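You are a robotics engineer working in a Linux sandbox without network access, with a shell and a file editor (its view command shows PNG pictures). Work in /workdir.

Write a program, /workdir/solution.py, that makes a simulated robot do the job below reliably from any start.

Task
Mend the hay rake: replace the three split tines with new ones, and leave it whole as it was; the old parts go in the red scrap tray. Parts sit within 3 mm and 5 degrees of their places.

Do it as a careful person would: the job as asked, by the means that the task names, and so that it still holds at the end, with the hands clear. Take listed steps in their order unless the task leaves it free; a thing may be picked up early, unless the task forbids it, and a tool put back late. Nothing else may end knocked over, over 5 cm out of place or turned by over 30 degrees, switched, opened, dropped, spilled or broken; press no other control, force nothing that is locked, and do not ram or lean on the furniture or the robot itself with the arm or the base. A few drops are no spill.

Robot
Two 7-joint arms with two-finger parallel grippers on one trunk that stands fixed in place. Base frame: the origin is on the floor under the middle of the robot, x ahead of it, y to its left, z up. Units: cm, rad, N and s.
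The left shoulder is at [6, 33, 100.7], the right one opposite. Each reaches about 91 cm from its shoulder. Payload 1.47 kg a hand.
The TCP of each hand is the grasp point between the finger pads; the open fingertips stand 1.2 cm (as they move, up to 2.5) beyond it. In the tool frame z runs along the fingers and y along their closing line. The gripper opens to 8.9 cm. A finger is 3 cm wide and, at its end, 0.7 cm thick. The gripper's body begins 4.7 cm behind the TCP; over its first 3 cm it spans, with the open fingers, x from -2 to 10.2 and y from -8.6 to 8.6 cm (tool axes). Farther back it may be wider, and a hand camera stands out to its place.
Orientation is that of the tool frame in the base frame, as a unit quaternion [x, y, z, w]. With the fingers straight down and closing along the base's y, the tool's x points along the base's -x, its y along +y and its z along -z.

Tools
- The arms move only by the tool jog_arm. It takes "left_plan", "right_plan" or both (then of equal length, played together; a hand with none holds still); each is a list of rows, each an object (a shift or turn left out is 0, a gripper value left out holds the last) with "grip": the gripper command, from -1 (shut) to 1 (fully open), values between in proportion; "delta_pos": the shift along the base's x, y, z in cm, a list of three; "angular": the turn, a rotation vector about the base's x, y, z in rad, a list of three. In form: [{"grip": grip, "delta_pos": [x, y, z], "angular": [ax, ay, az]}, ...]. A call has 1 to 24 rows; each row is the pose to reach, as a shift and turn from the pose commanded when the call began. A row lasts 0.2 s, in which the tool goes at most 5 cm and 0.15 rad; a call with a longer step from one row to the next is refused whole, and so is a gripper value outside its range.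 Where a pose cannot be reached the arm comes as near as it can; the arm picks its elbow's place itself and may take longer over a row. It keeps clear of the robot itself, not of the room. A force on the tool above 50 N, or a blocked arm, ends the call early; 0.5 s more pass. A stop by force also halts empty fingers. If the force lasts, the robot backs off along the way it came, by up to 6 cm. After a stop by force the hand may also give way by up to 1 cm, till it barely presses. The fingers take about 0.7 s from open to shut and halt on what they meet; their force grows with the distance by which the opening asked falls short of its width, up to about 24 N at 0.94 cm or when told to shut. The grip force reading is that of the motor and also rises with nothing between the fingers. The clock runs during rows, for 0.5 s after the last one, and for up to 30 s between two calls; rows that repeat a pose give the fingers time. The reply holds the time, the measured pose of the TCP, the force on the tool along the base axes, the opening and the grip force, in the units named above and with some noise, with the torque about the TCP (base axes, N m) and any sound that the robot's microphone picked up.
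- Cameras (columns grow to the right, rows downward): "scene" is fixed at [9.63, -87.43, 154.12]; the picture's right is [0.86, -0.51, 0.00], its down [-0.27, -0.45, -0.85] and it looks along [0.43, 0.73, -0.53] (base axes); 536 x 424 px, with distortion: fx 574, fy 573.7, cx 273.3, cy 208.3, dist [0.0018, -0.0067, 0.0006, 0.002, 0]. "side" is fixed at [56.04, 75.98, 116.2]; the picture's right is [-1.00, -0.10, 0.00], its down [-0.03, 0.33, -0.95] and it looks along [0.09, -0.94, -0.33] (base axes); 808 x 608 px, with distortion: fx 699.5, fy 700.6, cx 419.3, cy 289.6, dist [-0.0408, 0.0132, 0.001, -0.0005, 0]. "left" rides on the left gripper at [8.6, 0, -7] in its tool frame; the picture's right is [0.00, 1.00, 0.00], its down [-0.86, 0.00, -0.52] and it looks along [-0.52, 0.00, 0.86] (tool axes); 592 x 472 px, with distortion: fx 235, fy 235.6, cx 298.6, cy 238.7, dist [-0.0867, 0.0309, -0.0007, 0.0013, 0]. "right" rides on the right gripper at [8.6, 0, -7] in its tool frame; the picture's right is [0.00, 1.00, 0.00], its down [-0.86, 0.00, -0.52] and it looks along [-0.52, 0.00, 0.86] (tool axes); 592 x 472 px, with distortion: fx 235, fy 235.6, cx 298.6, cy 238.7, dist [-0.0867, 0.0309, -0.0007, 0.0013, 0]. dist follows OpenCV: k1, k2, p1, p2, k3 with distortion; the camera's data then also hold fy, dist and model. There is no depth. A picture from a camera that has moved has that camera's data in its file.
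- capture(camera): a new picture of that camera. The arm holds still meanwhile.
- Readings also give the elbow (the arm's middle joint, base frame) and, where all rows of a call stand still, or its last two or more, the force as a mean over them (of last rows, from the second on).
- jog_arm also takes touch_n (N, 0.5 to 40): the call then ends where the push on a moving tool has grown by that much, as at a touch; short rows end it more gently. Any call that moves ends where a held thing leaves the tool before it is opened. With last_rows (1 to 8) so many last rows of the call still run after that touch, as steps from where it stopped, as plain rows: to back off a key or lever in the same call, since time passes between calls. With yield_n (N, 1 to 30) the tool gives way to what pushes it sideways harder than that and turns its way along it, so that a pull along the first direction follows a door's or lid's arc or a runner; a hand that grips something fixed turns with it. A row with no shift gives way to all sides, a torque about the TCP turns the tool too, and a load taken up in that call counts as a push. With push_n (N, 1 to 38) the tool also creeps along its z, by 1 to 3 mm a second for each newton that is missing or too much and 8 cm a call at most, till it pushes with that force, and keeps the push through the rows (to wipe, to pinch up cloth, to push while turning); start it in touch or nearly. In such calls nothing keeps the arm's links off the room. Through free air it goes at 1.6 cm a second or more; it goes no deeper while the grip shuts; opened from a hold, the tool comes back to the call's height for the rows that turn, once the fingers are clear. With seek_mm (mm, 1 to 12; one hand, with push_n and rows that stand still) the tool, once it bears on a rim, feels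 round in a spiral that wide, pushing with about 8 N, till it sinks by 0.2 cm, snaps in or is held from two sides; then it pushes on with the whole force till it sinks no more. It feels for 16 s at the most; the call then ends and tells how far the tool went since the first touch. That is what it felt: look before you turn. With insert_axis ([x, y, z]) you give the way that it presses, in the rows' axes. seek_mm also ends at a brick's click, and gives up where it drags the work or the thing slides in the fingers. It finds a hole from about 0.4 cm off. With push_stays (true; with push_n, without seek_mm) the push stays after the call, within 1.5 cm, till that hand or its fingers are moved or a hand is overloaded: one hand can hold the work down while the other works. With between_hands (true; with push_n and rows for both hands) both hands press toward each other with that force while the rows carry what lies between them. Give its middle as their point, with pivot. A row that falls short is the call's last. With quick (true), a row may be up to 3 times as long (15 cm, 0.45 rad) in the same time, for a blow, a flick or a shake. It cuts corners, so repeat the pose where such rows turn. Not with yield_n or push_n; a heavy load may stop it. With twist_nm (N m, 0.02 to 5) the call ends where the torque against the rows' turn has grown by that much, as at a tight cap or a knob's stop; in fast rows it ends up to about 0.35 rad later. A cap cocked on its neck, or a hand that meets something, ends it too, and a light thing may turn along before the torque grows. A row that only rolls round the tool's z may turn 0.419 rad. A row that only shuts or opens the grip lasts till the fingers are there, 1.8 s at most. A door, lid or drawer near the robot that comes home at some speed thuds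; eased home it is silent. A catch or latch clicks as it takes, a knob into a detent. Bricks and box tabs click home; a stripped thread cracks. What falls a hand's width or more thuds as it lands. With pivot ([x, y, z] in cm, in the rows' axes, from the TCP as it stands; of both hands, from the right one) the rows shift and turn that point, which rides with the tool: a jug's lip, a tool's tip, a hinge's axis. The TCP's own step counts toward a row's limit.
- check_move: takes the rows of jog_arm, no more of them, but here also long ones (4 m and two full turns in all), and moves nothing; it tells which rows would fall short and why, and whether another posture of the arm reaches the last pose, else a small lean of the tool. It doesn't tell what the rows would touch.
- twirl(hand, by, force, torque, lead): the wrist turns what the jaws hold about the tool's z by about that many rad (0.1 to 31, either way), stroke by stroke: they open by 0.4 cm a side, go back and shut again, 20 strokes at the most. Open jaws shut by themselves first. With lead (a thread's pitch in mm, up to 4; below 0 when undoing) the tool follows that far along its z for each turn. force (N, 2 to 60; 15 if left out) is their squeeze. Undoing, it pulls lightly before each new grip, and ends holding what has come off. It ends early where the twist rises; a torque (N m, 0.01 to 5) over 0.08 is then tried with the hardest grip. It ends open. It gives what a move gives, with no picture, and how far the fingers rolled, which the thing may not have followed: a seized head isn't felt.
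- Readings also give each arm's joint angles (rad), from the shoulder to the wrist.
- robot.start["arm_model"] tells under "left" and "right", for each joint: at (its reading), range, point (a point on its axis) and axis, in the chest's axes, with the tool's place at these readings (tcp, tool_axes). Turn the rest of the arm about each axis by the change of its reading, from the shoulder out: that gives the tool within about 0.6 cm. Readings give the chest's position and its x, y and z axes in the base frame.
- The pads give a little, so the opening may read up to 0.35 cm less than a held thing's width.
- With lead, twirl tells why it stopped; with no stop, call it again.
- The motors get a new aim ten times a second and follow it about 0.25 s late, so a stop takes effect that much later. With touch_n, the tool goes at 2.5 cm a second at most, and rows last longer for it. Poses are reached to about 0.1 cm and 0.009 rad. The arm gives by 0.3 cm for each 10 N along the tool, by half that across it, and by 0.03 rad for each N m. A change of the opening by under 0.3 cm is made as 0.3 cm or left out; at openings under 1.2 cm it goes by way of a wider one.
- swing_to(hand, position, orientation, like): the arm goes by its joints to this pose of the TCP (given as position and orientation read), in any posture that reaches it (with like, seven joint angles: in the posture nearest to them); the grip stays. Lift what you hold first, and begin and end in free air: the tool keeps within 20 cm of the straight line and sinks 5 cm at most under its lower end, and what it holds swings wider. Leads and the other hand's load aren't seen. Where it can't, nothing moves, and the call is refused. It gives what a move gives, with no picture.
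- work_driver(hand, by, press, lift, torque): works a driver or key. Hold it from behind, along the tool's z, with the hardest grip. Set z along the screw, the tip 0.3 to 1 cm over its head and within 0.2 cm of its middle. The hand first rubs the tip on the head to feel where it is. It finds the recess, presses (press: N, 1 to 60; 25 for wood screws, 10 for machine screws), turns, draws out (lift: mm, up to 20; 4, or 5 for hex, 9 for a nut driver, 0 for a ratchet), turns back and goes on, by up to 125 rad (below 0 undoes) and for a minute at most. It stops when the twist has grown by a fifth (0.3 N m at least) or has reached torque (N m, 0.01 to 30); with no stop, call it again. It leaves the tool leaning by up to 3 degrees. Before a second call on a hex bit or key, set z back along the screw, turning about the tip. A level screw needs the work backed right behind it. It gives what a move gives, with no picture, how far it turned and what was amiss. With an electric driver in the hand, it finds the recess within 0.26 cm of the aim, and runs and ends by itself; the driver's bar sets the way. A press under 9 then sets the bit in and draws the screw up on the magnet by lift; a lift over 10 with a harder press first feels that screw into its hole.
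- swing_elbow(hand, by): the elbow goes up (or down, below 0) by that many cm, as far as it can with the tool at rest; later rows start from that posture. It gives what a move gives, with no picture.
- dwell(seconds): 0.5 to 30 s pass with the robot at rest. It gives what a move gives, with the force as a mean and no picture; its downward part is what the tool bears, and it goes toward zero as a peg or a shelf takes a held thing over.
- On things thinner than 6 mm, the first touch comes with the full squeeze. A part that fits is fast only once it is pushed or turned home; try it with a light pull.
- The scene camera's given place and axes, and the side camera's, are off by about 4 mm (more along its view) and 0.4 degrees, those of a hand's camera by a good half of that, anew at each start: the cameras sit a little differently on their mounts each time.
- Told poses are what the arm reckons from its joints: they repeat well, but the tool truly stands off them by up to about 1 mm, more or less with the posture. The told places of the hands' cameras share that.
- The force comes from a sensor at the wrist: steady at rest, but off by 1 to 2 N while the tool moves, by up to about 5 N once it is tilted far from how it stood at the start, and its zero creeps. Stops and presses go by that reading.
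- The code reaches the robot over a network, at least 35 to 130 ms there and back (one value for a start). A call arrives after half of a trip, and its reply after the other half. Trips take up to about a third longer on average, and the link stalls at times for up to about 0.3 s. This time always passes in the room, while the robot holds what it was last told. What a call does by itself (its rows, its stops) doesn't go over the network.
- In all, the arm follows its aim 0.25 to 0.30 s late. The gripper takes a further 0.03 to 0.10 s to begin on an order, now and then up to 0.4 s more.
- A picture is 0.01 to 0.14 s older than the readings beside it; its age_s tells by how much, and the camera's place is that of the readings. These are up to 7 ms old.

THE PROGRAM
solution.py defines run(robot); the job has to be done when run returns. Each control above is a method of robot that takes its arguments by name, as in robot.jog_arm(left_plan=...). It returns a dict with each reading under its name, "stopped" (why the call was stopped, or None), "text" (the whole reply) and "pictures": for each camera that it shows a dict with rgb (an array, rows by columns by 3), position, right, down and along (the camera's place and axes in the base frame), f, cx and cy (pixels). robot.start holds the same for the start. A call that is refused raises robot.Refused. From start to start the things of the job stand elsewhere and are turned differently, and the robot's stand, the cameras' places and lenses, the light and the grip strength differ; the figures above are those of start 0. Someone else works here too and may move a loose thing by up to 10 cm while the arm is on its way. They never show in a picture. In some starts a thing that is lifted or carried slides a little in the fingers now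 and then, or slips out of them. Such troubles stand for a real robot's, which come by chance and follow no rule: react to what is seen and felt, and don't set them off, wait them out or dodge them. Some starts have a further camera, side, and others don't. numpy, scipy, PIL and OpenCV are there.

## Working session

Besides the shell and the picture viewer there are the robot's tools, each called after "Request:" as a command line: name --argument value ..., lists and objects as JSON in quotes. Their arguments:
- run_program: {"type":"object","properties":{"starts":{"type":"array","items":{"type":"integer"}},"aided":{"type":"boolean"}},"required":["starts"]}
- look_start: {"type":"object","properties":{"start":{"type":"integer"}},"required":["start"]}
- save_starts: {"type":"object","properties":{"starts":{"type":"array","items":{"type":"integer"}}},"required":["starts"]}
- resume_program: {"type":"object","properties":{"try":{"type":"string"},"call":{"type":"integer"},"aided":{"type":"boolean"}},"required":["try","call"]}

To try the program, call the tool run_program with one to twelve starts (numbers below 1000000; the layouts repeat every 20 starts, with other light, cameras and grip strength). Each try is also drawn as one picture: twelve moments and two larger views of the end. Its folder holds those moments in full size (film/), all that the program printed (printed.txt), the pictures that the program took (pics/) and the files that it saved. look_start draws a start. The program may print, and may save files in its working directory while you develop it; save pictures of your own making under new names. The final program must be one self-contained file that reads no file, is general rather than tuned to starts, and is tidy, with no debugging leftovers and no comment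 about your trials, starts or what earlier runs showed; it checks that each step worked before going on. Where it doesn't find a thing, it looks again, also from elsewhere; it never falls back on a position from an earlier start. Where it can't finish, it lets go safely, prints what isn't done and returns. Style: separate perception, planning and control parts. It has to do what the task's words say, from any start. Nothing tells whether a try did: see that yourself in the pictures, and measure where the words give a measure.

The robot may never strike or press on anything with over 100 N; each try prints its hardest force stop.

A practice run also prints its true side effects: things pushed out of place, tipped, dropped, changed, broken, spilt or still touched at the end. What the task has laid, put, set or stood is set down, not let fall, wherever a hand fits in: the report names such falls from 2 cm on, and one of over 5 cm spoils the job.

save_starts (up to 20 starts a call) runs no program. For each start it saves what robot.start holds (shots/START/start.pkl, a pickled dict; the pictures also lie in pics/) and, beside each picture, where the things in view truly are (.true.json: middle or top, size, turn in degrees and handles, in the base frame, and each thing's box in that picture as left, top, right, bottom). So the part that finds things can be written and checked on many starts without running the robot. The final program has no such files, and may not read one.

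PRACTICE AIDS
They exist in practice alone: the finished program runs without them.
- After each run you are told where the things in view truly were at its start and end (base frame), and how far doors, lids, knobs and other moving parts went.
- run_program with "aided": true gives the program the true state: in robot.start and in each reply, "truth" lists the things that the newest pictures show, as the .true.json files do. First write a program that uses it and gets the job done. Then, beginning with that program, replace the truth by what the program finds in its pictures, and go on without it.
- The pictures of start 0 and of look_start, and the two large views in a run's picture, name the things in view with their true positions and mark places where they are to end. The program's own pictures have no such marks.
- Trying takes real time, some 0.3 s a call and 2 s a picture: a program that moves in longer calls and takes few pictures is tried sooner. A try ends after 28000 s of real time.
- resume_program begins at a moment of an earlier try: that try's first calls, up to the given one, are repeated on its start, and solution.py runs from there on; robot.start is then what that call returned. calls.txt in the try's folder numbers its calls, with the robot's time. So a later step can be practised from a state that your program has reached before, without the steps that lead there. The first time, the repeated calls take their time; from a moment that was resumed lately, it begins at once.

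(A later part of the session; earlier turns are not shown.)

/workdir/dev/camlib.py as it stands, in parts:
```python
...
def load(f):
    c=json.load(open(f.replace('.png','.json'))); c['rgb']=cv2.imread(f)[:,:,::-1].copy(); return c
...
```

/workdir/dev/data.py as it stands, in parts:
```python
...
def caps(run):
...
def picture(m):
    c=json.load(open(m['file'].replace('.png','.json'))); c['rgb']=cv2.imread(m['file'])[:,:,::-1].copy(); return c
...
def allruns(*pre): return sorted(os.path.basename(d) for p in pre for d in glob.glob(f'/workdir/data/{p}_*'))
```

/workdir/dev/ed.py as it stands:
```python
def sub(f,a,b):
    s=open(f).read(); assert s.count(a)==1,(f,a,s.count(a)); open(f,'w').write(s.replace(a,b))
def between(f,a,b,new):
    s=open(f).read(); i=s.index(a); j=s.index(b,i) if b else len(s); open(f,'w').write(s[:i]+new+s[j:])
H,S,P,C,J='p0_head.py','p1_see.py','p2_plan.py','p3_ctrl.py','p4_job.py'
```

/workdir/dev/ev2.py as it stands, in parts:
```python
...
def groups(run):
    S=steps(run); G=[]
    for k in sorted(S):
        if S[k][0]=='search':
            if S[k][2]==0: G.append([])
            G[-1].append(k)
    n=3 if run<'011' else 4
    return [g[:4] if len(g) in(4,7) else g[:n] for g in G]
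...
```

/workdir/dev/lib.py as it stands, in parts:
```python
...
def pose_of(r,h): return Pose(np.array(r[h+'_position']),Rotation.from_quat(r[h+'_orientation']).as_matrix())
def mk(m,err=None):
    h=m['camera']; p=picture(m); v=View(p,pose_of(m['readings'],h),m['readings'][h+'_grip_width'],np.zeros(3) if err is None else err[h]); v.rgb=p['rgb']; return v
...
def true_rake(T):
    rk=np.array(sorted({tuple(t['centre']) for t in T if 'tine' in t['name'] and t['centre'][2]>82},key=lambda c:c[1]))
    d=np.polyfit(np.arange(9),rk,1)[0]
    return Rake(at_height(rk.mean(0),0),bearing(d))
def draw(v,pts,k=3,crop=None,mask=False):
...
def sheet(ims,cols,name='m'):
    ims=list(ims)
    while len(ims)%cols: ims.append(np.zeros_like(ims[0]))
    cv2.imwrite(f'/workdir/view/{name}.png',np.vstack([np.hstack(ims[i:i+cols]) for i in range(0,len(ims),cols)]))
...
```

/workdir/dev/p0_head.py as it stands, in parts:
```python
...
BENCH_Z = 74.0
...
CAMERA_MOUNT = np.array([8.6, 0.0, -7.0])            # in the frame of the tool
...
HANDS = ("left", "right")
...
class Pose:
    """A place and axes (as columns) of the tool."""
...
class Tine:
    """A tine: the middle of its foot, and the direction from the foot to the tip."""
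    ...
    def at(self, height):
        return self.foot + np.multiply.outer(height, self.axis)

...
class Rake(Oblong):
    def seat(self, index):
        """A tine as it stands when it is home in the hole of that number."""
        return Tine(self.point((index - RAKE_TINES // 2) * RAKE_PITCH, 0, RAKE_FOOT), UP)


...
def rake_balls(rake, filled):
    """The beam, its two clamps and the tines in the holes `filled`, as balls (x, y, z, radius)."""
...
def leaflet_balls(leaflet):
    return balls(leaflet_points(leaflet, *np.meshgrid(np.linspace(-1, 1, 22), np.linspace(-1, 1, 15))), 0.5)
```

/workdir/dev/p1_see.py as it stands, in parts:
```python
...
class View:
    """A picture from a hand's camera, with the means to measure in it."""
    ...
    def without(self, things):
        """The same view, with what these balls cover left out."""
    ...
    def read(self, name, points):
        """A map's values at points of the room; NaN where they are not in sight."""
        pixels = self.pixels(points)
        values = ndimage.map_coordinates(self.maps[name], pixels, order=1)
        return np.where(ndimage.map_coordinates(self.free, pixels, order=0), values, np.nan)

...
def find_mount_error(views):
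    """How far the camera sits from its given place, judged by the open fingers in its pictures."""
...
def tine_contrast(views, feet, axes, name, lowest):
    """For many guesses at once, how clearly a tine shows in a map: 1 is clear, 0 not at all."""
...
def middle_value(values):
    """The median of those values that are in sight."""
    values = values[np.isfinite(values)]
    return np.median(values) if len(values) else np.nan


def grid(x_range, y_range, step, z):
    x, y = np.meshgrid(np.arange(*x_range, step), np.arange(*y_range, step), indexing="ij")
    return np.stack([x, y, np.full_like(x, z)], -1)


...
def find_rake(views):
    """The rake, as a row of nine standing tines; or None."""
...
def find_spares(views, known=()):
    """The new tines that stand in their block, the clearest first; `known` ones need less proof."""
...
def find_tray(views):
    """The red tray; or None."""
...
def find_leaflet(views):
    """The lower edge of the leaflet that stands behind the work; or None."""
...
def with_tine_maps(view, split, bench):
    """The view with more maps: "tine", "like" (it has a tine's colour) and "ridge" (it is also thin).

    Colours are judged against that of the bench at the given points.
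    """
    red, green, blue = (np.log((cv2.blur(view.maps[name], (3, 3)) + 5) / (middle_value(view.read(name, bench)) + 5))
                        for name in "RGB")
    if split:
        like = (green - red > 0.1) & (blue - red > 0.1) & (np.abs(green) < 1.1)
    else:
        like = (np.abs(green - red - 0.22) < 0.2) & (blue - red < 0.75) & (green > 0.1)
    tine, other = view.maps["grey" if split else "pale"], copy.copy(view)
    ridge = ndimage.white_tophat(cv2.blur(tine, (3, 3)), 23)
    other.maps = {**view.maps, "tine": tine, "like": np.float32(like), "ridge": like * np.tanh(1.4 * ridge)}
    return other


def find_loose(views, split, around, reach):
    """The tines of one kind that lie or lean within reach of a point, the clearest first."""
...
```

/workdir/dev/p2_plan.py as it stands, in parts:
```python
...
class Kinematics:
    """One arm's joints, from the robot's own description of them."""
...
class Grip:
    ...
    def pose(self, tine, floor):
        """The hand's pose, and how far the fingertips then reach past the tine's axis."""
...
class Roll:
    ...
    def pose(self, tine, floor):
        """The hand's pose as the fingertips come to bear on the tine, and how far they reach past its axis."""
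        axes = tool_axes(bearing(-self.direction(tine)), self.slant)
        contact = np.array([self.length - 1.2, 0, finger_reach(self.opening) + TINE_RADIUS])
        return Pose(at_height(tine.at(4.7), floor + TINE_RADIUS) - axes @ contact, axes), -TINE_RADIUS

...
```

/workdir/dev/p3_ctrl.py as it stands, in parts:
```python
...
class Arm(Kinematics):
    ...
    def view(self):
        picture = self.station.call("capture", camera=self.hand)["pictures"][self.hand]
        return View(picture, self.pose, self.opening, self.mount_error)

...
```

```bash
cd /workdir/dev && ./keep.sh 014; ls ../runs | tail -30; ls ../runs/014_start123 ../runs/014_start123/pics | head -80; cat keep.sh; cat ev2.py; cat data.py; cat lib.py
```

```text
011_start86
011_start87
011_start89
011_start90
012_start100
012_start91
012_start92
012_start94
012_start95
012_start96
012_start98
012_start99
013_start101
013_start104
013_start108
013_start113
013_start115
013_start117
014_start120
014_start121
014_start122
014_start123
014_start124
014_start125
014_start126
014_start127
014_start128
014_start129
014_start130
014_start131
../runs/014_start123:
calls.txt
film
film.png
pics
printed.txt
solution.py

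../runs/014_start123/pics:
000_left.json
000_left.png
000_right.json
000_right.png
000_scene.json
000_scene.png
000_side.json
000_side.png
008_left.json
008_left.png
009_left.json
009_left.png
013_left.json
013_left.png
021_right.json
021_right.png
022_right.json
022_right.png
026_right.json
026_right.png
031_right.json
031_right.png
033_right.json
033_right.png
042_right.json
042_right.png
046_right.json
046_right.png
052_right.json
052_right.png
061_right.json
061_right.png
066_right.json
066_right.png
068_right.json
068_right.png
080_right.json
080_right.png
084_right.json
084_right.png
090_right.json
090_right.png
099_right.json
099_right.png
104_right.json
104_right.png
106_right.json
106_right.png
115_right.json
115_right.png
119_right.json
119_right.png
125_right.json
125_right.png
134_right.json
134_right.png
142_left.json
142_left.png
144_left.json
144_left.png
150_left.json
150_left.png
153_left.json
153_left.png
156_left.json
156_left.png
165_left.json
165_left.png
184_left.json
184_left.png
186_left.json
#!/bin/bash
for d in /workdir/runs/$1_*; do n=$(basename $d); mkdir -p /workdir/data/$n; cp -r $d/pics $d/cap*.json $d/log.txt /workdir/data/$n/ 2>/dev/null; done
from lib import *
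from multiprocessing import Pool
cv2.setNumThreads(1)
def groups(run):
    S=steps(run); G=[]
    for k in sorted(S):
        if S[k][0]=='search':
            if S[k][2]==0: G.append([])
            G[-1].append(k)
    n=3 if run<'011' else 4
    return [g[:4] if len(g) in(4,7) else g[:n] for g in G]
def setup(run):
    C=caps(run); err={}
    for m in C:
        if m['camera'] not in err: err[m['camera']]=find_mount_error([mk(m)])
    rake=true_rake([t for m in C[:6] for t in m['truth']])
    leaf=find_leaflet([mk(C[k],err).without(rake_balls(rake,range(9))) for k in (1,2,4,5)])
    return C,err,rake,leaf
def one(run):
    C,err,rake,leaf=setup(run); out=[]
    for g in groups(run):
        T=list({(t['name'],tuple(t.get('centre',t.get('top')))):t for k in g for t in C[k-1]['truth']}.values())
        filled=[i for i in range(9) if i not in(2,3,7) or any('centre' in t and np.linalg.norm(t['centre']-rake.seat(i).middle)<1 for t in T)]
        ob=[rake_balls(rake,filled)]+[tine_balls(Tine(at_height(t['centre'],BLOCK_FOOT),UP)) for t in T if t['name']=='ash tine' and abs(t['centre'][2]-80.3)<.2]
        if leaf: ob.append(leaflet_balls(leaf)+[0,0,0,0.7])
        V=[mk(C[k-1],err).without(np.vstack(ob)) for k in g]
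        around=np.mean([v.pose.point for v in V],0)+[3+12*(V[0].pose.point[2]>105),0,0]
        for split in (False,True):
            L=[np.array(t['centre']) for t in T if t['name']==('split tine' if split else 'ash tine') and t['tilt']>10 and np.abs(t['centre']-around)[:2].max()<25]
            tr=[t for t in T if 'top' in t]
            if split and tr:
                tray=Oblong(at_height(tr[0]['top'],0),tr[0]['yaw']*DEG); L=[c for c in L if (np.abs(tray.local(c))>TRAY_OUTER).any()]
                V=[v.without(balls(tray.point(*np.mgrid[-8:9:2, -4:5:2].reshape(2, -1), TRAY_RIM - 1),1.5)) for v in V]
            NOTES.clear(); t0=time.time(); F=find_loose(V,split,around,30)
            out.append((run,g[0],split,L,F,[n[1:] for n in NOTES if n[0]=='loose?'],time.time()-t0))
    return out
if __name__=='__main__':
    O=[o for r in Pool(2).map(one,allruns(*sys.argv[1:]),1) for o in r]
    pickle.dump([(a,b,c,d,[(f.foot,f.axis) for f in e],f,g) for a,b,c,d,e,f,g in O],open('/tmp/ev2.pkl','wb'))
    for split in (False,True):
        tp=fp=fn=0; TF=[];FF=[]; miss=[]; fps=[]
        for run,k,s,L,F,N,t in O:
            if s!=split: continue
            for c in L:
                if any(np.linalg.norm(f.middle-c)<1.2 for f in F): tp+=1
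                else: fn+=1; miss.append((run[9:],k,c.round().astype(int).tolist()))
            for f in F:
                if all(np.linalg.norm(f.middle-c)>1.2 for c in L): fp+=1; fps.append((run[9:],k,f.middle.round().astype(int).tolist(),round(float(min([np.linalg.norm(f.middle-c) for c in L]+[99])))))
            for n in N:
                d=min([np.linalg.norm(n[2]-c) for c in L]+[99])
                if d<1.2: TF.append([n[0],n[1],*n[4:]])
                elif d>5: FF.append([n[0],n[1],*n[4:]])
        print('split' if split else 'ash','tp',tp,'fn',fn,'fp',fp); print(' miss',miss[:14]); print(' fp',fps[:14])
        print(' true',np.nanpercentile(TF,[0,5,50,95,100],axis=0).T.round(2).tolist()); print(' false',np.nanpercentile(FF,[0,5,50,95,100],axis=0).T.round(2).tolist())
    print('time',np.mean([o[-1] for o in O]))
import glob,json,cv2,numpy as np,os
def caps(run):
    d=f'/workdir/data/{run}'
    pics=sorted((f for f in glob.glob(d+'/pics/*.png') if not os.path.basename(f).startswith('000')),key=lambda f:int(os.path.basename(f).split('_')[0]))
    out=[]
    for k,f in enumerate(pics):
        j=f'{d}/cap{k+1:03d}.json'
        m=json.load(open(j)) if os.path.exists(j) else {}
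        m['file']=f; m['camera']=f.split('_')[-1][:-4]; out.append(m)
    return out
def picture(m):
    c=json.load(open(m['file'].replace('.png','.json'))); c['rgb']=cv2.imread(m['file'])[:,:,::-1].copy(); return c
RUNS=[f'007_start{s}' for s in (20,22,27,32,35,38)]
def steps(run):
    """cap number -> (step name, args, nth capture within step)"""
    out={}; cur=('survey',''); n=0
    for l in open(f'/workdir/data/{run}/log.txt'):
        if l.startswith('STEP') and "'" in l: cur=(l.split("'")[1],l.split("'")[2].strip(',) \n')); n=0
        elif ' cap ' in l and l.lstrip().startswith('#'): out[int(l.split()[3])]=(*cur,n); n+=1
    return out
def allruns(*pre): return sorted(os.path.basename(d) for p in pre for d in glob.glob(f'/workdir/data/{p}_*'))
import pickle,time,sys
from data import *
exec(''.join(open('/workdir/dev/'+f).read() for f in ('p0_head.py','p1_see.py','p2_plan.py')))
def pose_of(r,h): return Pose(np.array(r[h+'_position']),Rotation.from_quat(r[h+'_orientation']).as_matrix())
def mk(m,err=None):
    h=m['camera']; p=picture(m); v=View(p,pose_of(m['readings'],h),m['readings'][h+'_grip_width'],np.zeros(3) if err is None else err[h]); v.rgb=p['rgb']; return v
def startview(s,h):
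    st=pickle.load(open(f'/workdir/shots/{s}/start.pkl','rb')); v=View(st['pictures'][h],pose_of(st,h),st[h+'_grip_width']); v.rgb=st['pictures'][h]['rgb']; return v
def true_rake(T):
    rk=np.array(sorted({tuple(t['centre']) for t in T if 'tine' in t['name'] and t['centre'][2]>82},key=lambda c:c[1]))
    d=np.polyfit(np.arange(9),rk,1)[0]
    return Rake(at_height(rk.mean(0),0),bearing(d))
def draw(v,pts,k=3,crop=None,mask=False):
    im=v.rgb[:,:,::-1].copy()
    if mask: im[~v.free]=im[~v.free]//2+np.uint8([100,0,0])
    im=cv2.resize(im,None,fx=k,fy=k,interpolation=cv2.INTER_CUBIC)
    for P,col in zip(pts,((0,0,255),(0,255,0),(255,0,0),(255,0,255),(0,255,255),(255,255,0))*9):
        for r,c in v.pixels(np.reshape(P,(-1,3))).T: cv2.circle(im,(int((c+.5)*k),int((r+.5)*k)),1,col,-1)
    if crop is not None:
        r,c=(v.pixels(np.array(crop[0]))*k).astype(int); w,h=crop[1:]
        im=cv2.warpAffine(im,np.float32([[1,0,w//2-c],[0,1,h//2-r]]),(w,h))
    return im
def sheet(ims,cols,name='m'):
    ims=list(ims)
    while len(ims)%cols: ims.append(np.zeros_like(ims[0]))
    cv2.imwrite(f'/workdir/view/{name}.png',np.vstack([np.hstack(ims[i:i+cols]) for i in range(0,len(ims),cols)]))
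np.set_printoptions(precision=2,suppress=True,linewidth=200)
NOTES=[]; VERB=[False]
def note(*a):
    NOTES.append(a)
    if VERB[0]: print('   ',*[round(float(x), 2) if isinstance(x, (float, np.floating)) else x for x in a])
```

View /workdir/runs/014_start123/film.png

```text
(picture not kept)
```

View /workdir/runs/014_start122/film.png

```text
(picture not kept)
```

```bash
cd /workdir/runs/014_start123; head -c 1500 calls.txt; echo; sed -n 195,260p calls.txt | cut -c1-170; cat pics/008_left.json; ls pics/*.png | tail -40 | xargs -n1 basename | tr '\n' ' '
```

```text
1 0.1 s check_move
2 3.7 s jog_arm
3 5.2 s swing_to
4 6.5 s jog_arm
5 6.6 s check_move
6 8.8 s jog_arm
7 8.9 s capture
8 9.1 s capture
9 9.2 s check_move
10 11.4 s jog_arm
11 11.4 s capture
12 11.6 s check_move
13 15.0 s jog_arm
14 16.8 s swing_to
15 18.1 s jog_arm
16 18.1 s check_move
17 20.6 s jog_arm
18 20.7 s capture
19 20.8 s capture
20 20.9 s check_move
21 23.0 s jog_arm
22 23.1 s capture
23 29.0 s jog_arm
24 29.1 s check_move
25 31.6 s jog_arm
26 31.6 s capture
27 32.9 s jog_arm
28 33.0 s capture
29 35.8 s jog_arm
30 37.1 s jog_arm
31 38.7 s jog_arm
32 40.0 s jog_arm
33 43.0 s jog_arm
34 45.1 s jog_arm
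35 45.2 s capture
36 45.6 s check_move
37 50.8 s jog_arm
38 50.9 s capture
39 51.5 s check_move
40 52.7 s jog_arm
41 54.2 s jog_arm
42 58.4 s jog_arm
43 58.5 s capture
44 62.8 s jog_arm
45 64.2 s jog_arm
46 66.3 s dwell
47 67.9 s jog_arm
48 70.0 s jog_arm
49 71.8 s jog_arm
50 71.9 s capture
51 73.6 s jog_arm
52 73.7 s check_move
53 78.5 s jog_arm
54 78.6 s capture
55 79.9 s jog_arm
56 80.1 s capture
57 82.8 s jog_arm
58 83.7 s jog_arm
59 84.9 s jog_arm
60 86.6 s jog_arm
61 87.8 s jog_arm
62 88.7 s jog_arm
63 91.7 s jog_arm
64 93.8 s jog_arm
65 93.8 s capture
66 94.3 s check_move
67 99.5 s jog_arm
68 99.6 s capture
69 100.1 s check_move
70 101.4 s jog_arm
71 103.0 s jog_arm
72 107.2 s jog_arm
73 107.3 s capture
74 111.5 s jog_arm
75 113.0 s jog_arm
76 115.0 s dwell
77 116.7 s jog_arm
78 118.7 s jog_arm
79 120.6 s jog_arm
80 120.6 s capture
81 122.6 s jog_arm
82 122.8 s ch
195 307.8 s jog_arm
196 309.0 s jog_arm
197 309.9 s jog_arm
198 311.7 s jog_arm
199 317.5 s swing_to
200 317.6 s check_move
201 318.8 s jog_arm
202 318.9 s capture
203 319.0 s check_move
204 321.1 s jog_arm
205 321.1 s capture
206 321.3 s check_move
207 324.7 s jog_arm
208 326.1 s swing_to
209 327.4 s jog_arm
210 327.5 s check_move
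211 329.9 s jog_arm
212 330.0 s capture
213 330.1 s check_move
214 332.4 s jog_arm
215 332.4 s capture
216 335.9 s check_move
217 338.8 s jog_arm
218 340.0 s jog_arm
219 340.1 s capture
220 340.2 s check_move
221 344.0 s jog_arm
222 344.1 s capture
223 344.2 s check_move
224 348.1 s jog_arm
225 348.2 s capture
226 348.3 s check_move
227 352.2 s jog_arm
228 352.3 s capture
229 354.4 s jog_arm
230 355.3 s jog_arm
231 356.3 s jog_arm
232 358.3 s jog_arm
233 364.3 s swing_to
234 364.3 s check_move
235 365.8 s jog_arm
236 367.4 s jog_arm
237 367.5 s check_move
238 370.9 s jog_arm
239 371.0 s capture
240 374.4 s jog_arm
241 374.5 s capture
242 378.6 s jog_arm
243 380.3 s jog_arm
244 382.1 s jog_arm
245 383.7 s jog_arm
246 383.8 s capture
247 384.1 s check_move
248 388.5 s jog_arm
249 388.6 s capture
250 391.0 s jog_arm
251 391.1 s capture
252 392.4 s jog_arm
253 394.0 s jog_arm
254 398.7 s jog_arm
255 400.2 s jog_arm
256 401.4 s jog_arm
257 401.5 s check_move
258 403.9 s jog_arm
259 404.0 s capture
260 405.7 s jog_arm
{"position": [30.75, 21.91, 109.17], "right": [-0.3747, 0.9272, 0.0007], "down": [0.4757, 0.1916, 0.8585], "along": [0.7958, 0.3221, -0.5128], "f": 235.0, "cx": 298.6, "cy": 238.7, "fy": 235.6, "dist": [-0.0867, 0.0309, -0.0007, 0.0013, 0], "model": "radial", "age_s": 0.104}207_left.png 210_left.png 218_left.png 221_left.png 224_left.png 228_left.png 237_left.png 241_left.png 248_right.png 251_right.png 256_right.png 259_right.png 262_right.png 265_right.png 277_left.png 279_left.png 285_left.png 288_left.png 290_left.png 299_left.png 316_left.png 319_left.png 322_left.png 325_left.png 333_left.png 336_left.png 339_left.png 343_left.png 352_left.png 355_left.png 358_left.png 362_left.png 369_left.png 372_left.png 375_left.png 379_left.png 388_left.png 391_left.png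 398_right.png 402_right.png 
```

```bash
cd /workdir/dev && export OMP_NUM_THREADS=1 OPENBLAS_NUM_THREADS=1 && cat >> lib.py <<'EOF'
_m=caps('013_start101')[0]; _p=picture(_m); _P=pose_of(_m['readings'],_m['camera'])
CAM_IN_TOOL=_P.axes.T@np.array([_p['right'],_p['down'],_p['along']]).T
def bare(run,n,err=None,opening=8.88):
    f=glob.glob(f'/workdir/data/{run}/pics/{n:03d}_*.png')[0]; h=f.split('_')[-1][:-4]; p=picture({'file':f})
    R=Rotation.from_matrix(np.array([p['right'],p['down'],p['along']]).T@CAM_IN_TOOL.T).as_matrix()
    v=View(p,Pose(np.array(p['position'])-R@CAMERA_MOUNT,R),opening,np.zeros(3) if err is None else err[h]); v.rgb=p['rgb']; v.hand=h; return v
def nums(run): return sorted(int(os.path.basename(f)[:3]) for f in glob.glob(f'/workdir/data/{run}/pics/*.png') if not os.path.basename(f).startswith('000'))
def bare_setup(run):
    N=nums(run); err={'left':find_mount_error([bare(run,N[0])]),'right':find_mount_error([bare(run,N[3])])}
    V=[bare(run,N[k],err) for k in (1,2,4,5)]; rake=find_rake(V); R=[v.without(rake_balls(rake,range(9))) for v in V]
    return N,err,rake,find_tray(R),find_leaflet(R),find_spares(R)
EOF
cat > t30.py <<'EOF'
from lib import *
run='014_start123'
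N,err,rake,tray,leaf,sp=bare_setup(run); print(N); print(rake,tray,leaf)
VERB[0]=True
ims=[]
for g in ([352,355,358,362],[369,372,375,379]):
    known=np.vstack([rake_balls(rake,[0,1,3,4,5,6,7,8]),leaflet_balls(leaf)+[0,0,0,.5]])
    V=[bare(run,n,err).without(known) for n in g]
    print([v.pose.point for v in V])
    print(find_loose(V,False,np.array([55,15,90.]),35))
    ims+=[draw(v,[leaflet_balls(leaf)[:,:3]],1,mask=True) for v in V]
sheet(ims[:4],2)
EOF
python t30.py
```

```text
[8, 9, 13, 21, 22, 26, 31, 33, 42, 46, 52, 61, 66, 68, 80, 84, 90, 99, 104, 106, 115, 119, 125, 134, 142, 144, 150, 153, 156, 165, 184, 186, 192, 200, 204, 207, 210, 218, 221, 224, 228, 237, 241, 248, 251, 256, 259, 262, 265, 277, 279, 285, 288, 290, 299, 316, 319, 322, 325, 333, 336, 339, 343, 352, 355, 358, 362, 369, 372, 375, 379, 388, 391, 398, 402]
Rake(middle=array([49.28, 15.2 ,  0.  ]), angle=np.float64(1.5897428430322242)) Oblong(middle=array([ 61.15, -14.83,   0.  ]), angle=np.float64(1.5826033735169756)) Oblong(middle=array([72.69,  2.06,  0.  ]), angle=np.float64(1.6650516269780231))
[array([39.27, 13.22, 99.01]), array([39.27, 13.11, 99.  ]), array([39.38, 13.05, 99.06]), array([39.31, 13.22, 99.09])]
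    loose? 0.85 0.95 [69.38  1.48 74.7 ] [-0.38 -0.93  0.  ] 0.52
    loose? 0.85 0.96 [68.32  1.57 75.73] [-0.15 -0.96 -0.23] 0.4
    loose? 0.85 0.81 [66.92  1.54 76.87] [ 0.08 -0.92 -0.4 ] 0.36
    loose? 0.8 0.69 [65.93  1.11 77.91] [ 0.22 -0.79 -0.57] 0.07
    loose? 0.56 0.49 [65.12  1.19 78.29] [-0.71  0.21  0.67] 1.41
    loose? 0.5 0.36 [49.53 42.09 77.63] [ 0.51  0.61 -0.61] 0.0
[Tine(foot=array([69.17,  6.86, 76.98]), axis=array([-0.15, -0.96, -0.23]), split=False)]
[array([64.48,  3.91, 99.  ]), array([64.56,  3.77, 98.96]), array([64.62,  3.82, 99.13]), array([64.59,  3.87, 98.98])]
    loose? 0.6 0.57 [70.52  4.04 80.13] [ 0.18  0.43 -0.88] 0.4
    loose? 0.57 0.0 [48.08 -1.71 78.39] [0.41 0.55 0.73] 0.0
    loose? 0.44 0.85 [ 45.07 -16.92  77.82] [0.41 0.7  0.59] 0.0
    loose? 0.43 0.0 [ 42.54 -17.18  77.74] [0.46 0.67 0.59] 0.0
    loose? 0.42 0.23 [ 46.96 -11.73  74.7 ] [-0.43  0.9  -0.  ] 0.01
    loose? 0.4 0.69 [37.08 24.97 77.85] [-0.5   0.64 -0.58] 0.02
    loose? 0.4 0.49 [ 48.49 -10.39  79.03] [-0.45 -0.25 -0.85] 0.53
    loose? 0.38 0.7 [ 39.74 -15.7   74.7 ] [-0.04 -1.    0.  ] 0.4
[Tine(foot=array([ 42.84, -20.76,  74.57]), axis=array([0.41, 0.7 , 0.59]), split=False), Tine(foot=array([ 39.94, -10.2 ,  74.7 ]), axis=array([-0.04, -1.  ,  0.  ]), split=False)]
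```

View /workdir/view/m.png

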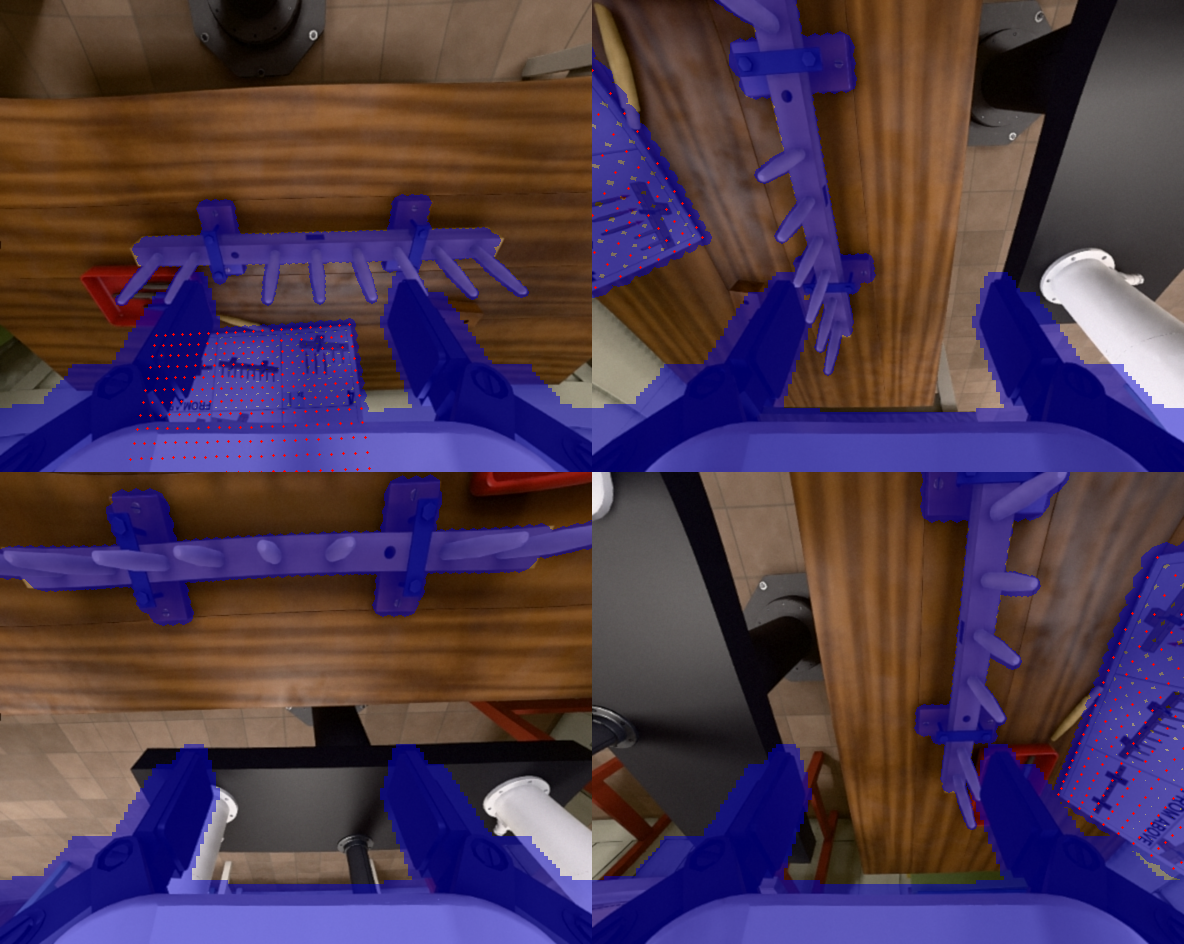

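```bash
cd /workdir/dev && export OMP_NUM_THREADS=1 OPENBLAS_NUM_THREADS=1 && cat > t31.py <<'EOF'
from lib import *
run='014_start123'
N,err,rake,tray,leaf,sp=bare_setup(run)
VERB[0]=True
g=[369,372,375,379]
known=np.vstack([rake_balls(rake,[0,1,3,4,5,6,7,8]),leaflet_balls(leaf)+[0,0,0,.5]])
V=[bare(run,n,err).without(known) for n in g]
c=np.array([68.32,1.57,75.73])
print(find_loose(V,False,c,6))
ax=np.array([-0.38,-0.93,0]); t=Tine(np.array([69.38,1.48,74.7])-5.5*ax,ax)
B=grid(*(c[:2,None]+[-16,16]),1.5,BENCH_Z)
for v in V:
    b=np.array([middle_value(v.read(n,B)) for n in 'RGB']); o=np.array([middle_value(v.read(n,t.at(np.linspace(3,10,8)))) for n in 'RGB'])
    l=np.log((o+5)/(b+5)); print(b,o,l[1]-l[0],l[2]-l[0],l[1])
W=[with_tine_maps(v,False,B) for v in V]
print([w.read('like',t.at(np.linspace(1,10,5))) for w in W])
print([w.read('ridge',t.at(np.linspace(1,10,5))) for w in W])
print(tine_contrast(W,t.foot[None],t.axis[None],'tine',0))
sheet([draw(v,[],1,mask=True) for v in V],2)
EOF
python t31.py
```

```text
[]
[69.46 34.89 11.09] [143.92 117.94  77.7 ] 0.43241286 0.94380236 1.1256071
[70.13 35.86  9.78] [139.45 114.08  73.65] 0.41581416 1.0178891 1.0695996
[84.08 42.02 12.65] [151.36 124.5   79.81] 0.45033687 1.0068357 1.0130279
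[73.61 37.37  9.05] [153.77 126.21  81.21] 0.42732942 1.1115373 1.130261
[array([nan,  0.,  0.,  0.,  0.], dtype=float32), array([0., 0., 0., 0., 0.], dtype=float32), array([0., 0., 0., 0., 0.], dtype=float32), array([nan,  0.,  0.,  0.,  0.], dtype=float32)]
[array([nan,  0.,  0.,  0.,  0.], dtype=float32), array([0., 0., 0., 0., 0.], dtype=float32), array([0., 0., 0., 0., 0.], dtype=float32), array([nan,  0.,  0.,  0.,  0.], dtype=float32)]
[0.88]
```

View /workdir/view/m.png

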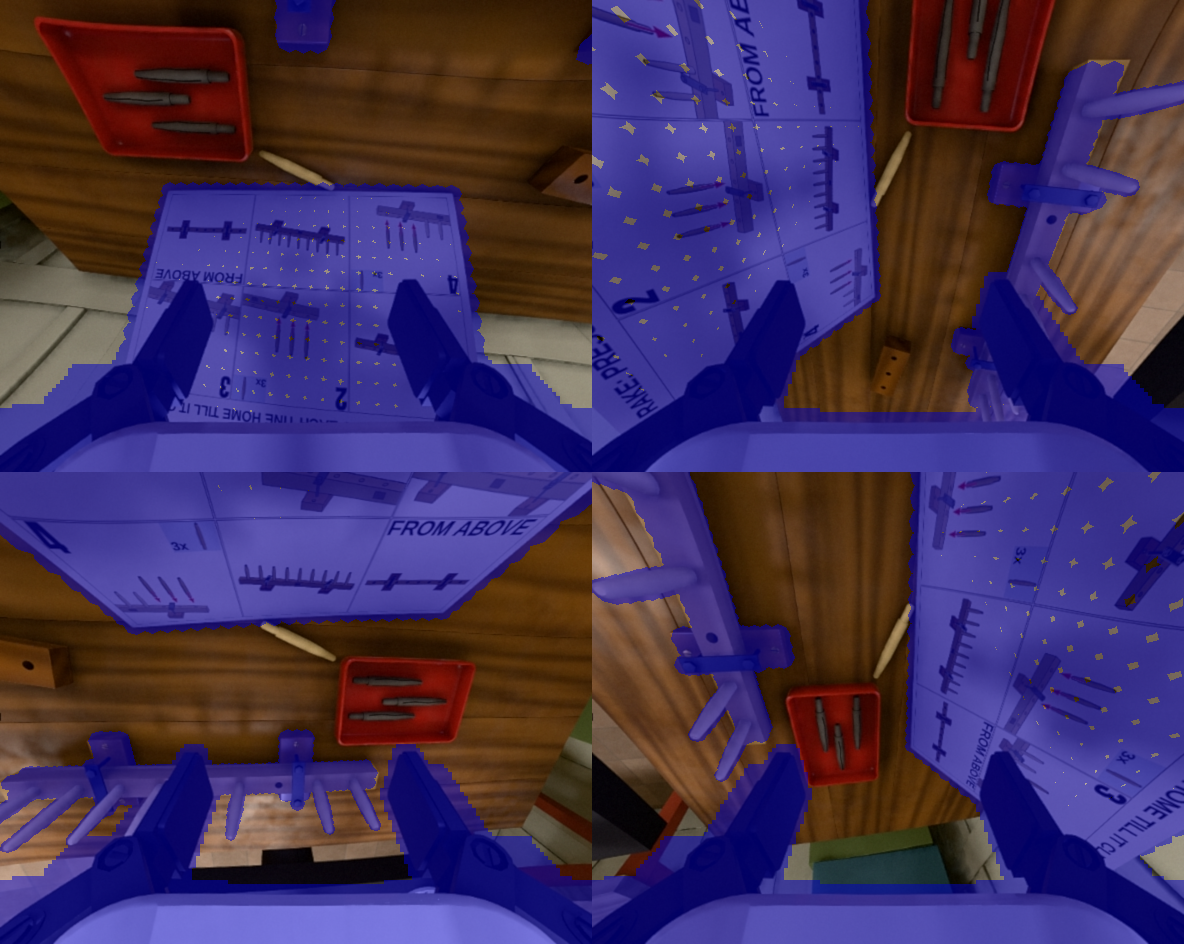

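```bash
cd /workdir/dev && export OMP_NUM_THREADS=1 OPENBLAS_NUM_THREADS=1 && ls ../data | tr '\n' ' '; cat > t32.py <<'EOF'
from ev2 import *
def one(run):
    C=caps(run); err={}
    for m in C:
        if m['camera'] not in err: err[m['camera']]=find_mount_error([mk(m)])
    rake=true_rake([t for m in C[:6] for t in m['truth']])
    ref={}
    for h,ks in (('left',(1,2)),('right',(4,5))):
        V=[mk(C[k],err) for k in ks]; assert C[ks[0]]['camera']==h
        for split,idx in ((0,(0,1,4,5,6,8)),(1,(2,3,7))):
            P=np.vstack([rake.seat(i).at(np.linspace(4,10,7)) for i in idx])
            ref[h,split]=[middle_value(np.hstack([v.read(n,P) for v in V])) for n in 'RGB']
    out=[]
    for g in groups(run):
        for k in g:
            m=C[k-1]; v=mk(m,err).without(rake_balls(rake,range(9)))
            for t in m['truth']:
                if t['name'].endswith(' tine') and t['tilt']>10 and t['centre'][2]<80:
                    c=np.array(t['centre']); s=int(t['name'][0]=='s')
                    if s and c[2]>75.0 and c[2]<75.2: continue
                    if np.linalg.norm(c-v.origin)>48: continue
                    o=[v.read(n,c[None])[0] for n in 'RGB']
                    B=grid(*(c[:2,None]+[-16,16]),1.5,BENCH_Z)
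                    if np.isfinite(o[0]): out.append([int(run.split('start')[1]),k,s,*o,*[middle_value(v.read(n,B)) for n in 'RGB'],*ref[m['camera'],s]])
    return out
if __name__=='__main__':
    O=np.array([o for r in Pool(2).map(one,allruns('009','010','011','012','013'),1) for o in r]); np.save('/tmp/col.npy',O); print(O.shape)
EOF
time python t32.py; cat > t33.py <<'EOF'
import numpy as np
np.set_printoptions(precision=2,suppress=True,linewidth=200)
O=np.load('/tmp/col.npy')
q=[0,1,3,10,50,90,97,99,100]
for s in (0,1):
    A=O[O[:,2]==s]; o,b,r=[np.log(A[:,i:i+3]+5) for i in (3,6,9)]
    print('split' if s else 'ash',len(A))
    for n,d in (('abs',o),('vs bench',o-b),('vs ref',o-r),('bench vs ref',b-r),('ref abs',r)):
        print(' ',n); 
        for nm,x in (('g-r',d[:,1]-d[:,0]),('b-r',d[:,2]-d[:,0]),('b-g',d[:,2]-d[:,1]),('g',d[:,1])): print('    ',nm,np.nanpercentile(x,q))
EOF
python t33.py
```

```text
006_start1 007_start20 007_start22 007_start27 007_start32 007_start35 007_start38 008_start0 008_start1 008_start22 009_start0 009_start39 009_start42 009_start43 009_start45 009_start46 009_start47 009_start49 009_start50 009_start51 009_start53 009_start57 010_start51 010_start53 010_start60 010_start64 010_start68 010_start72 011_start81 011_start82 011_start83 011_start85 011_start86 011_start87 011_start89 011_start90 012_start100 012_start91 012_start92 012_start94 012_start95 012_start96 012_start98 012_start99 013_start101 013_start104 013_start108 013_start113 013_start115 013_start117 014_start120 014_start121 014_start122 014_start123 014_start124 014_start125 014_start126 014_start127 014_start128 014_start129 014_start130 014_start131 (936, 12)
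ash 572
  abs
     g-r [-0.26 -0.23 -0.2  -0.18 -0.14 -0.08 -0.04 -0.01 -0.  ]
     b-r [-0.87 -0.73 -0.62 -0.56 -0.42 -0.27 -0.21 -0.16 -0.05]
     b-g [-0.64 -0.5  -0.44 -0.38 -0.28 -0.19 -0.16 -0.13 -0.05]
     g [4.34 4.58 4.69 4.85 5.23 5.44 5.51 5.55 5.56]
  vs bench
     g-r [-0.01  0.03  0.08  0.13  0.23  0.32  0.36  0.4   0.45]
     b-r [-0.28 -0.19 -0.06  0.06  0.36  0.76  0.91  1.    1.11]
     b-g [-0.31 -0.23 -0.16 -0.07  0.11  0.44  0.57  0.65  0.75]
     g [0.04 0.24 0.42 0.59 0.89 1.13 1.22 1.26 1.38]
  vs ref
     g-r [-0.05 -0.03 -0.02 -0.    0.04  0.08  0.11  0.13  0.15]
     b-r [-0.24 -0.13 -0.06  0.    0.13  0.27  0.35  0.4   0.45]
     b-g [-0.21 -0.1  -0.04  0.01  0.1   0.18  0.24  0.28  0.32]
     g [-0.58 -0.39 -0.31 -0.16  0.16  0.4   0.49  0.56  0.67]
  bench vs ref
     g-r [-0.44 -0.4  -0.33 -0.3  -0.19 -0.07 -0.01  0.    0.02]
     b-r [-0.93 -0.85 -0.79 -0.66 -0.2   0.12  0.27  0.34  0.39]
     b-g [-0.63 -0.54 -0.47 -0.37 -0.02  0.2   0.29  0.33  0.38]
     g [-1.45 -1.36 -1.25 -1.11 -0.73 -0.3  -0.12 -0.07  0.02]
  ref abs
     g-r [-0.26 -0.26 -0.23 -0.2  -0.18 -0.13 -0.12 -0.1  -0.1 ]
     b-r [-0.82 -0.82 -0.71 -0.65 -0.53 -0.47 -0.42 -0.4  -0.4 ]
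     b-g [-0.55 -0.55 -0.49 -0.45 -0.37 -0.31 -0.3  -0.27 -0.27]
     g [4.74 4.74 4.75 4.8  5.05 5.19 5.31 5.43 5.43]
split 364
  abs
     g-r [-0.33 -0.28 -0.26 -0.21 -0.09 -0.02 -0.01  0.    0.02]
     b-r [-0.55 -0.45 -0.38 -0.33 -0.14 -0.01  0.03  0.06  0.09]
     b-g [-0.29 -0.2  -0.17 -0.14 -0.06  0.01  0.06  0.07  0.09]
     g [3.11 3.33 3.6  3.83 4.37 4.78 4.92 5.07 5.34]
  vs bench
     g-r [0.03 0.1  0.12 0.18 0.32 0.55 0.69 0.79 0.87]
     b-r [-0.03  0.11  0.17  0.29  0.57  1.23  1.36  1.63  1.76]
     b-g [-0.11  0.    0.04  0.07  0.25  0.69  0.86  0.92  0.99]
     g [-1.09 -0.72 -0.58 -0.36  0.08  0.36  0.49  0.58  0.78]
  vs ref
     g-r [-0.17 -0.1  -0.08 -0.03  0.04  0.12  0.18  0.2   0.21]
     b-r [-0.32 -0.11 -0.06 -0.    0.14  0.33  0.51  0.52  0.55]
     b-g [-0.15 -0.05 -0.02  0.01  0.1   0.2   0.32  0.34  0.34]
     g [-1.07 -0.78 -0.44 -0.22  0.24  0.74  0.89  0.92  1.15]
  bench vs ref
     g-r [-0.87 -0.79 -0.68 -0.54 -0.29 -0.07 -0.01  0.01  0.02]
     b-r [-1.65 -1.56 -1.37 -1.15 -0.39 -0.01  0.11  0.16  0.18]
     b-g [-0.91 -0.86 -0.8  -0.62 -0.16  0.12  0.15  0.17  0.19]
     g [-0.6  -0.54 -0.44 -0.31  0.23  0.76  0.88  0.94  1.02]
  ref abs
     g-r [-0.32 -0.32 -0.27 -0.25 -0.13 -0.06 -0.04 -0.03 -0.03]
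     b-r [-0.64 -0.64 -0.64 -0.56 -0.27 -0.11 -0.02  0.01  0.01]
     b-g [-0.37 -0.37 -0.37 -0.31 -0.15 -0.05  0.02  0.04  0.04]
     g [3.74 3.74 3.74 3.84 4.07 4.41 4.49 4.58 4.58]
real	0m29.661s
user	0m50.916s
sys	0m1.986s
```

```bash
cd /workdir/dev && export OMP_NUM_THREADS=1 OPENBLAS_NUM_THREADS=1 && time python ev2.py 011 012 013 2>&1 | cut -c1-900; cat > /tmp/e.py <<'EOF'
from ed import *
sub(S,"""        like = (np.abs(green - red - 0.22) < 0.2) & (blue - red < 0.75) & (green > 0.1)
""","""        straw = (view.maps["B"] < 0.9 * view.maps["G"]) & (view.maps["G"] < 1.02 * view.maps["R"])
        like = straw & (green - red > 0.02) & (green > 0.1)
""")
EOF
PYTHONPATH=. python /tmp/e.py; python ev2.py 011 012 013 2>&1 | cut -c1-900
```

```text
ash tp 107 fn 36 fp 110
 miss [('81', 129, [39, 10, 75]), ('81', 136, [66, 2, 75]), ('83', 64, [54, 34, 77]), ('83', 75, [54, 34, 77]), ('83', 95, [54, 34, 77]), ('85', 115, [50, 24, 84]), ('85', 119, [50, 24, 84]), ('85', 126, [50, 24, 84]), ('86', 108, [60, 7, 75]), ('87', 90, [39, 1, 75]), ('89', 125, [70, 9, 75]), ('89', 129, [70, 9, 75]), ('89', 133, [70, 9, 75]), ('89', 145, [70, 9, 75])]
 fp [('81', 10, [82, -49, 78], 99), ('81', 38, [34, -44, 78], 99), ('81', 66, [34, -45, 78], 99), ('81', 116, [55, 36, 78], 30), ('81', 129, [33, -12, 77], 24), ('81', 129, [54, 34, 79], 18), ('81', 136, [65, 3, 76], 2), ('82', 34, [61, -17, 75], 99), ('83', 11, [37, -42, 78], 99), ('83', 18, [46, 5, 79], 99), ('83', 25, [44, 6, 76], 99), ('83', 35, [37, -42, 78], 99), ('83', 35, [72, -11, 80], 99), ('83', 82, [54, 34, 78], 31)]
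 true [[0.35, 0.39, 0.85, 0.91, 0.91], [0.57, 0.73, 0.98, 0.99, 0.99], [0.0, 0.25, 0.76, 1.02, 1.51]]
 false [[0.35, 0.36, 0.44, 0.68, 0.85], [0.0, 0.0, 0.52, 0.78, 0.97], [0.0, 0.0, 0.15, 1.15, 1.72]]
split tp 11 fn 10 fp 195
 miss [('85', 10, [68, -8, 75]), ('85', 18, [68, -8, 75]), ('85', 51, [70, 5, 75]), ('86', 10, [61, -10, 75]), ('86', 27, [69, -17, 78]), ('87', 10, [74, -32, 75]), ('87', 76, [65, -6, 75]), ('87', 83, [65, -6, 75]), ('87', 90, [65, -6, 75]), ('101', 34, [67, -3, 75])]
 fp [('81', 28, [66, -16, 78], 99), ('81', 38, [66, -16, 77], 99), ('81', 48, [66, -16, 77], 99), ('81', 55, [66, -16, 77], 99), ('81', 66, [66, -16, 77], 99), ('81', 77, [41, 7, 77], 99), ('81', 77, [66, -16, 77], 99), ('81', 88, [66, -16, 77], 99), ('81', 88, [42, 3, 79], 99), ('81', 88, [41, 6, 79], 99), ('81', 105, [47, 18, 76], 99), ('81', 116, [39, 10, 75], 99), ('81', 116, [67, -15, 76], 99), ('81', 129, [59, 17, 75], 99)]
 true [[0.53, 0.57, 0.76, 0.83, 0.85], [0.59, 0.6, 0.77, 0.91, 0.91], [0.0, 0.02, 0.29, 0.93, 1.12]]
 false [[0.35, 0.36, 0.47, 0.72, 0.86], [0.0, 0.25, 0.59, 0.98, 0.99], [0.0, 0.0, 0.13, 1.05, 1.98]]
time 1.7946038969512124
Still running in the background as job /tmp/bash_jobs.1000/e3a12dd060ab (pid 5664).
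real	6m52.270s
user	11m49.792s
sys	0m30.891s
```

```bash
cd /workdir/dev && export OMP_NUM_THREADS=1 OPENBLAS_NUM_THREADS=1 && cat t17.py; cat > t34.py <<'EOF'
from lib import *
run='014_start122'
N,err,rake,tray,leaf,sp=bare_setup(run); print(N[-30:]); print(rake,tray,leaf)
st=pickle.load(open('/workdir/shots/0/start.pkl','rb'))
A={h:Kinematics(st,h) for h in HANDS}
known=np.vstack([rake_balls(rake,[0,1,3,4,5,6,7,8]),leaflet_balls(leaf)+[0,0,0,.5]])
for n in N[-40:]: v=bare(run,n,err); print(n,v.hand,v.pose.point,v.pose.axes[:,2])
EOF
python t34.py
```

```text
from lib import *
import re
st=pickle.load(open('/workdir/shots/0/start.pkl','rb')); A={h[0]:Kinematics(st,h) for h in HANDS}
print(A['l'].limits.T)
W={}
for f in glob.glob('/workdir/data/*/log.txt'):
    step='survey'
    for l in open(f):
        if l.startswith('STEP'): step=l[7:11]
        m=re.search(r'jog (.) .*q=(\[[^]]*\])',l)
        if m: W.setdefault(step,[]).append(eval(m[2])[3])
print({k:np.percentile(v,[90,99,100]).tolist() for k,v in W.items()})
for az in range(-30,90,15):
    P=Pose(np.array([42.3,11.4,99]),tool_axes(az*DEG,54*DEG)); s,q=A['l'].posture(P); print(az,round(s,2),q if q is None else q[3].round(2),end='; ')
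from ev2 import setup
for run in ('012_start99','012_start100'):
  C,err,rake,leaf=setup(run); print(); print(run,leaf)
  L=sorted({re.search(r'Tine\(.*?split=False\)',l)[0] for l in open(f'/workdir/data/{run}/log.txt') if l.startswith("STEP ('gather")})
  for l in L:
    t=eval(l.replace('array','np.array')); row=[]
    for ob in (leaflet_balls(leaf),np.array([[0,0,0,1.]])):
      for h in 'lr': row.append('/'.join(f"{min([c for c,_ in o],default=math.inf):.1f}" for o in (plan_gather(A[h],t,74,UPRIGHT_SLANTS,ob),plan_gather(A[h],t,74,OTHER_SLANTS,ob),plan_roll(A[h],t,74,ob))))
    print(t.middle,t.axis,leaf.local(t.at([0,11]))[:,1],row)
[252, 261, 264, 267, 271, 278, 281, 285, 288, 292, 296, 304, 315, 318, 321, 324, 332, 335, 344, 347, 349, 364, 377, 380, 383, 386, 402, 405, 412, 415]
Rake(middle=array([49.97,  9.3 ,  0.  ]), angle=np.float64(1.6621219892027626)) Oblong(middle=array([ 63.73, -19.67,   0.  ]), angle=np.float64(1.6580196306611068)) Oblong(middle=array([70.85,  4.99,  0.  ]), angle=np.float64(1.6373454479986709))
203 left [52.    8.45 99.04] [ 0. -0. -1.]
206 left [51.99  8.3  99.07] [-0.  0. -1.]
209 left [52.09  8.34 99.  ] [ 0.  0. -1.]
212 left [52.12  8.52 98.98] [ 0. -0. -1.]
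222 left [ 41.03  26.01 106.96] [ 0.43  0.18 -0.89]
225 left [ 40.9   11.01 107.  ] [ 0.47 -0.   -0.88]
233 right [ 41.03 -26.05 107.01] [ 0.43 -0.18 -0.88]
236 right [ 41.1  -11.02 107.06] [ 0.47  0.   -0.88]
245 left [64.17 36.59 96.41] [-0. -0. -1.]
247 left [64.1  36.73 90.42] [-0. -0. -1.]
252 left [64.11 36.55 90.45] [-0.    0.01 -1.  ]
261 left [50.36  3.85 99.  ] [ 0.  0. -1.]
264 left [50.41  3.78 99.04] [ 0. -0. -1.]
267 left [50.51  3.84 99.04] [ 0. -0. -1.]
271 left [50.46  3.86 99.08] [ 0.  0. -1.]
278 left [60.16  8.02 99.06] [-0.  0. -1.]
281 left [60.28  7.93 99.05] [ 0. -0. -1.]
285 left [60.37  7.97 99.02] [-0.   -0.01 -1.  ]
288 left [60.27  7.98 99.05] [-0.  0. -1.]
292 left [59.9   7.87 99.08] [ 0.    0.01 -1.  ]
296 left [59.91  7.93 83.54] [ 0.    0.01 -1.  ]
304 left [59.99  7.95 84.9 ] [ 0.  0. -1.]
315 left [59.81 10.32 99.05] [-0.  0. -1.]
318 left [59.91 10.22 99.1 ] [ 0.  0. -1.]
321 left [59.94 10.22 99.02] [-0. -0. -1.]
324 left [59.89 10.33 99.02] [-0.    0.01 -1.  ]
332 left [60.17 10.94 99.01] [-0.26 -0.56 -0.79]
335 left [60.09 10.91 84.09] [-0.26 -0.56 -0.79]
344 left [60.   10.9  85.34] [-0.26 -0.56 -0.79]
347 left [48.13  3.5  93.27] [ 0.78  0.1  -0.61]
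349 left [48.04  3.48 89.32] [ 0.83  0.09 -0.56]
364 left [50.33  3.84 96.46] [ 0.   -0.01 -1.  ]
377 left [62.02  9.3  99.05] [-0.01  0.01 -1.  ]
380 left [61.89  9.21 99.09] [ 0.  0. -1.]
383 left [62.06  9.2  99.02] [ 0. -0. -1.]
386 left [62.    9.38 99.04] [ 0.01 -0.   -1.  ]
402 left [ 41.01  25.97 106.98] [ 0.44  0.18 -0.88]
405 left [ 40.88  11.04 107.04] [ 0.47  0.   -0.88]
412 right [ 41.01 -26.01 107.08] [ 0.44 -0.18 -0.88]
415 right [ 41.08 -11.14 107.03] [ 0.46 -0.   -0.89]
```

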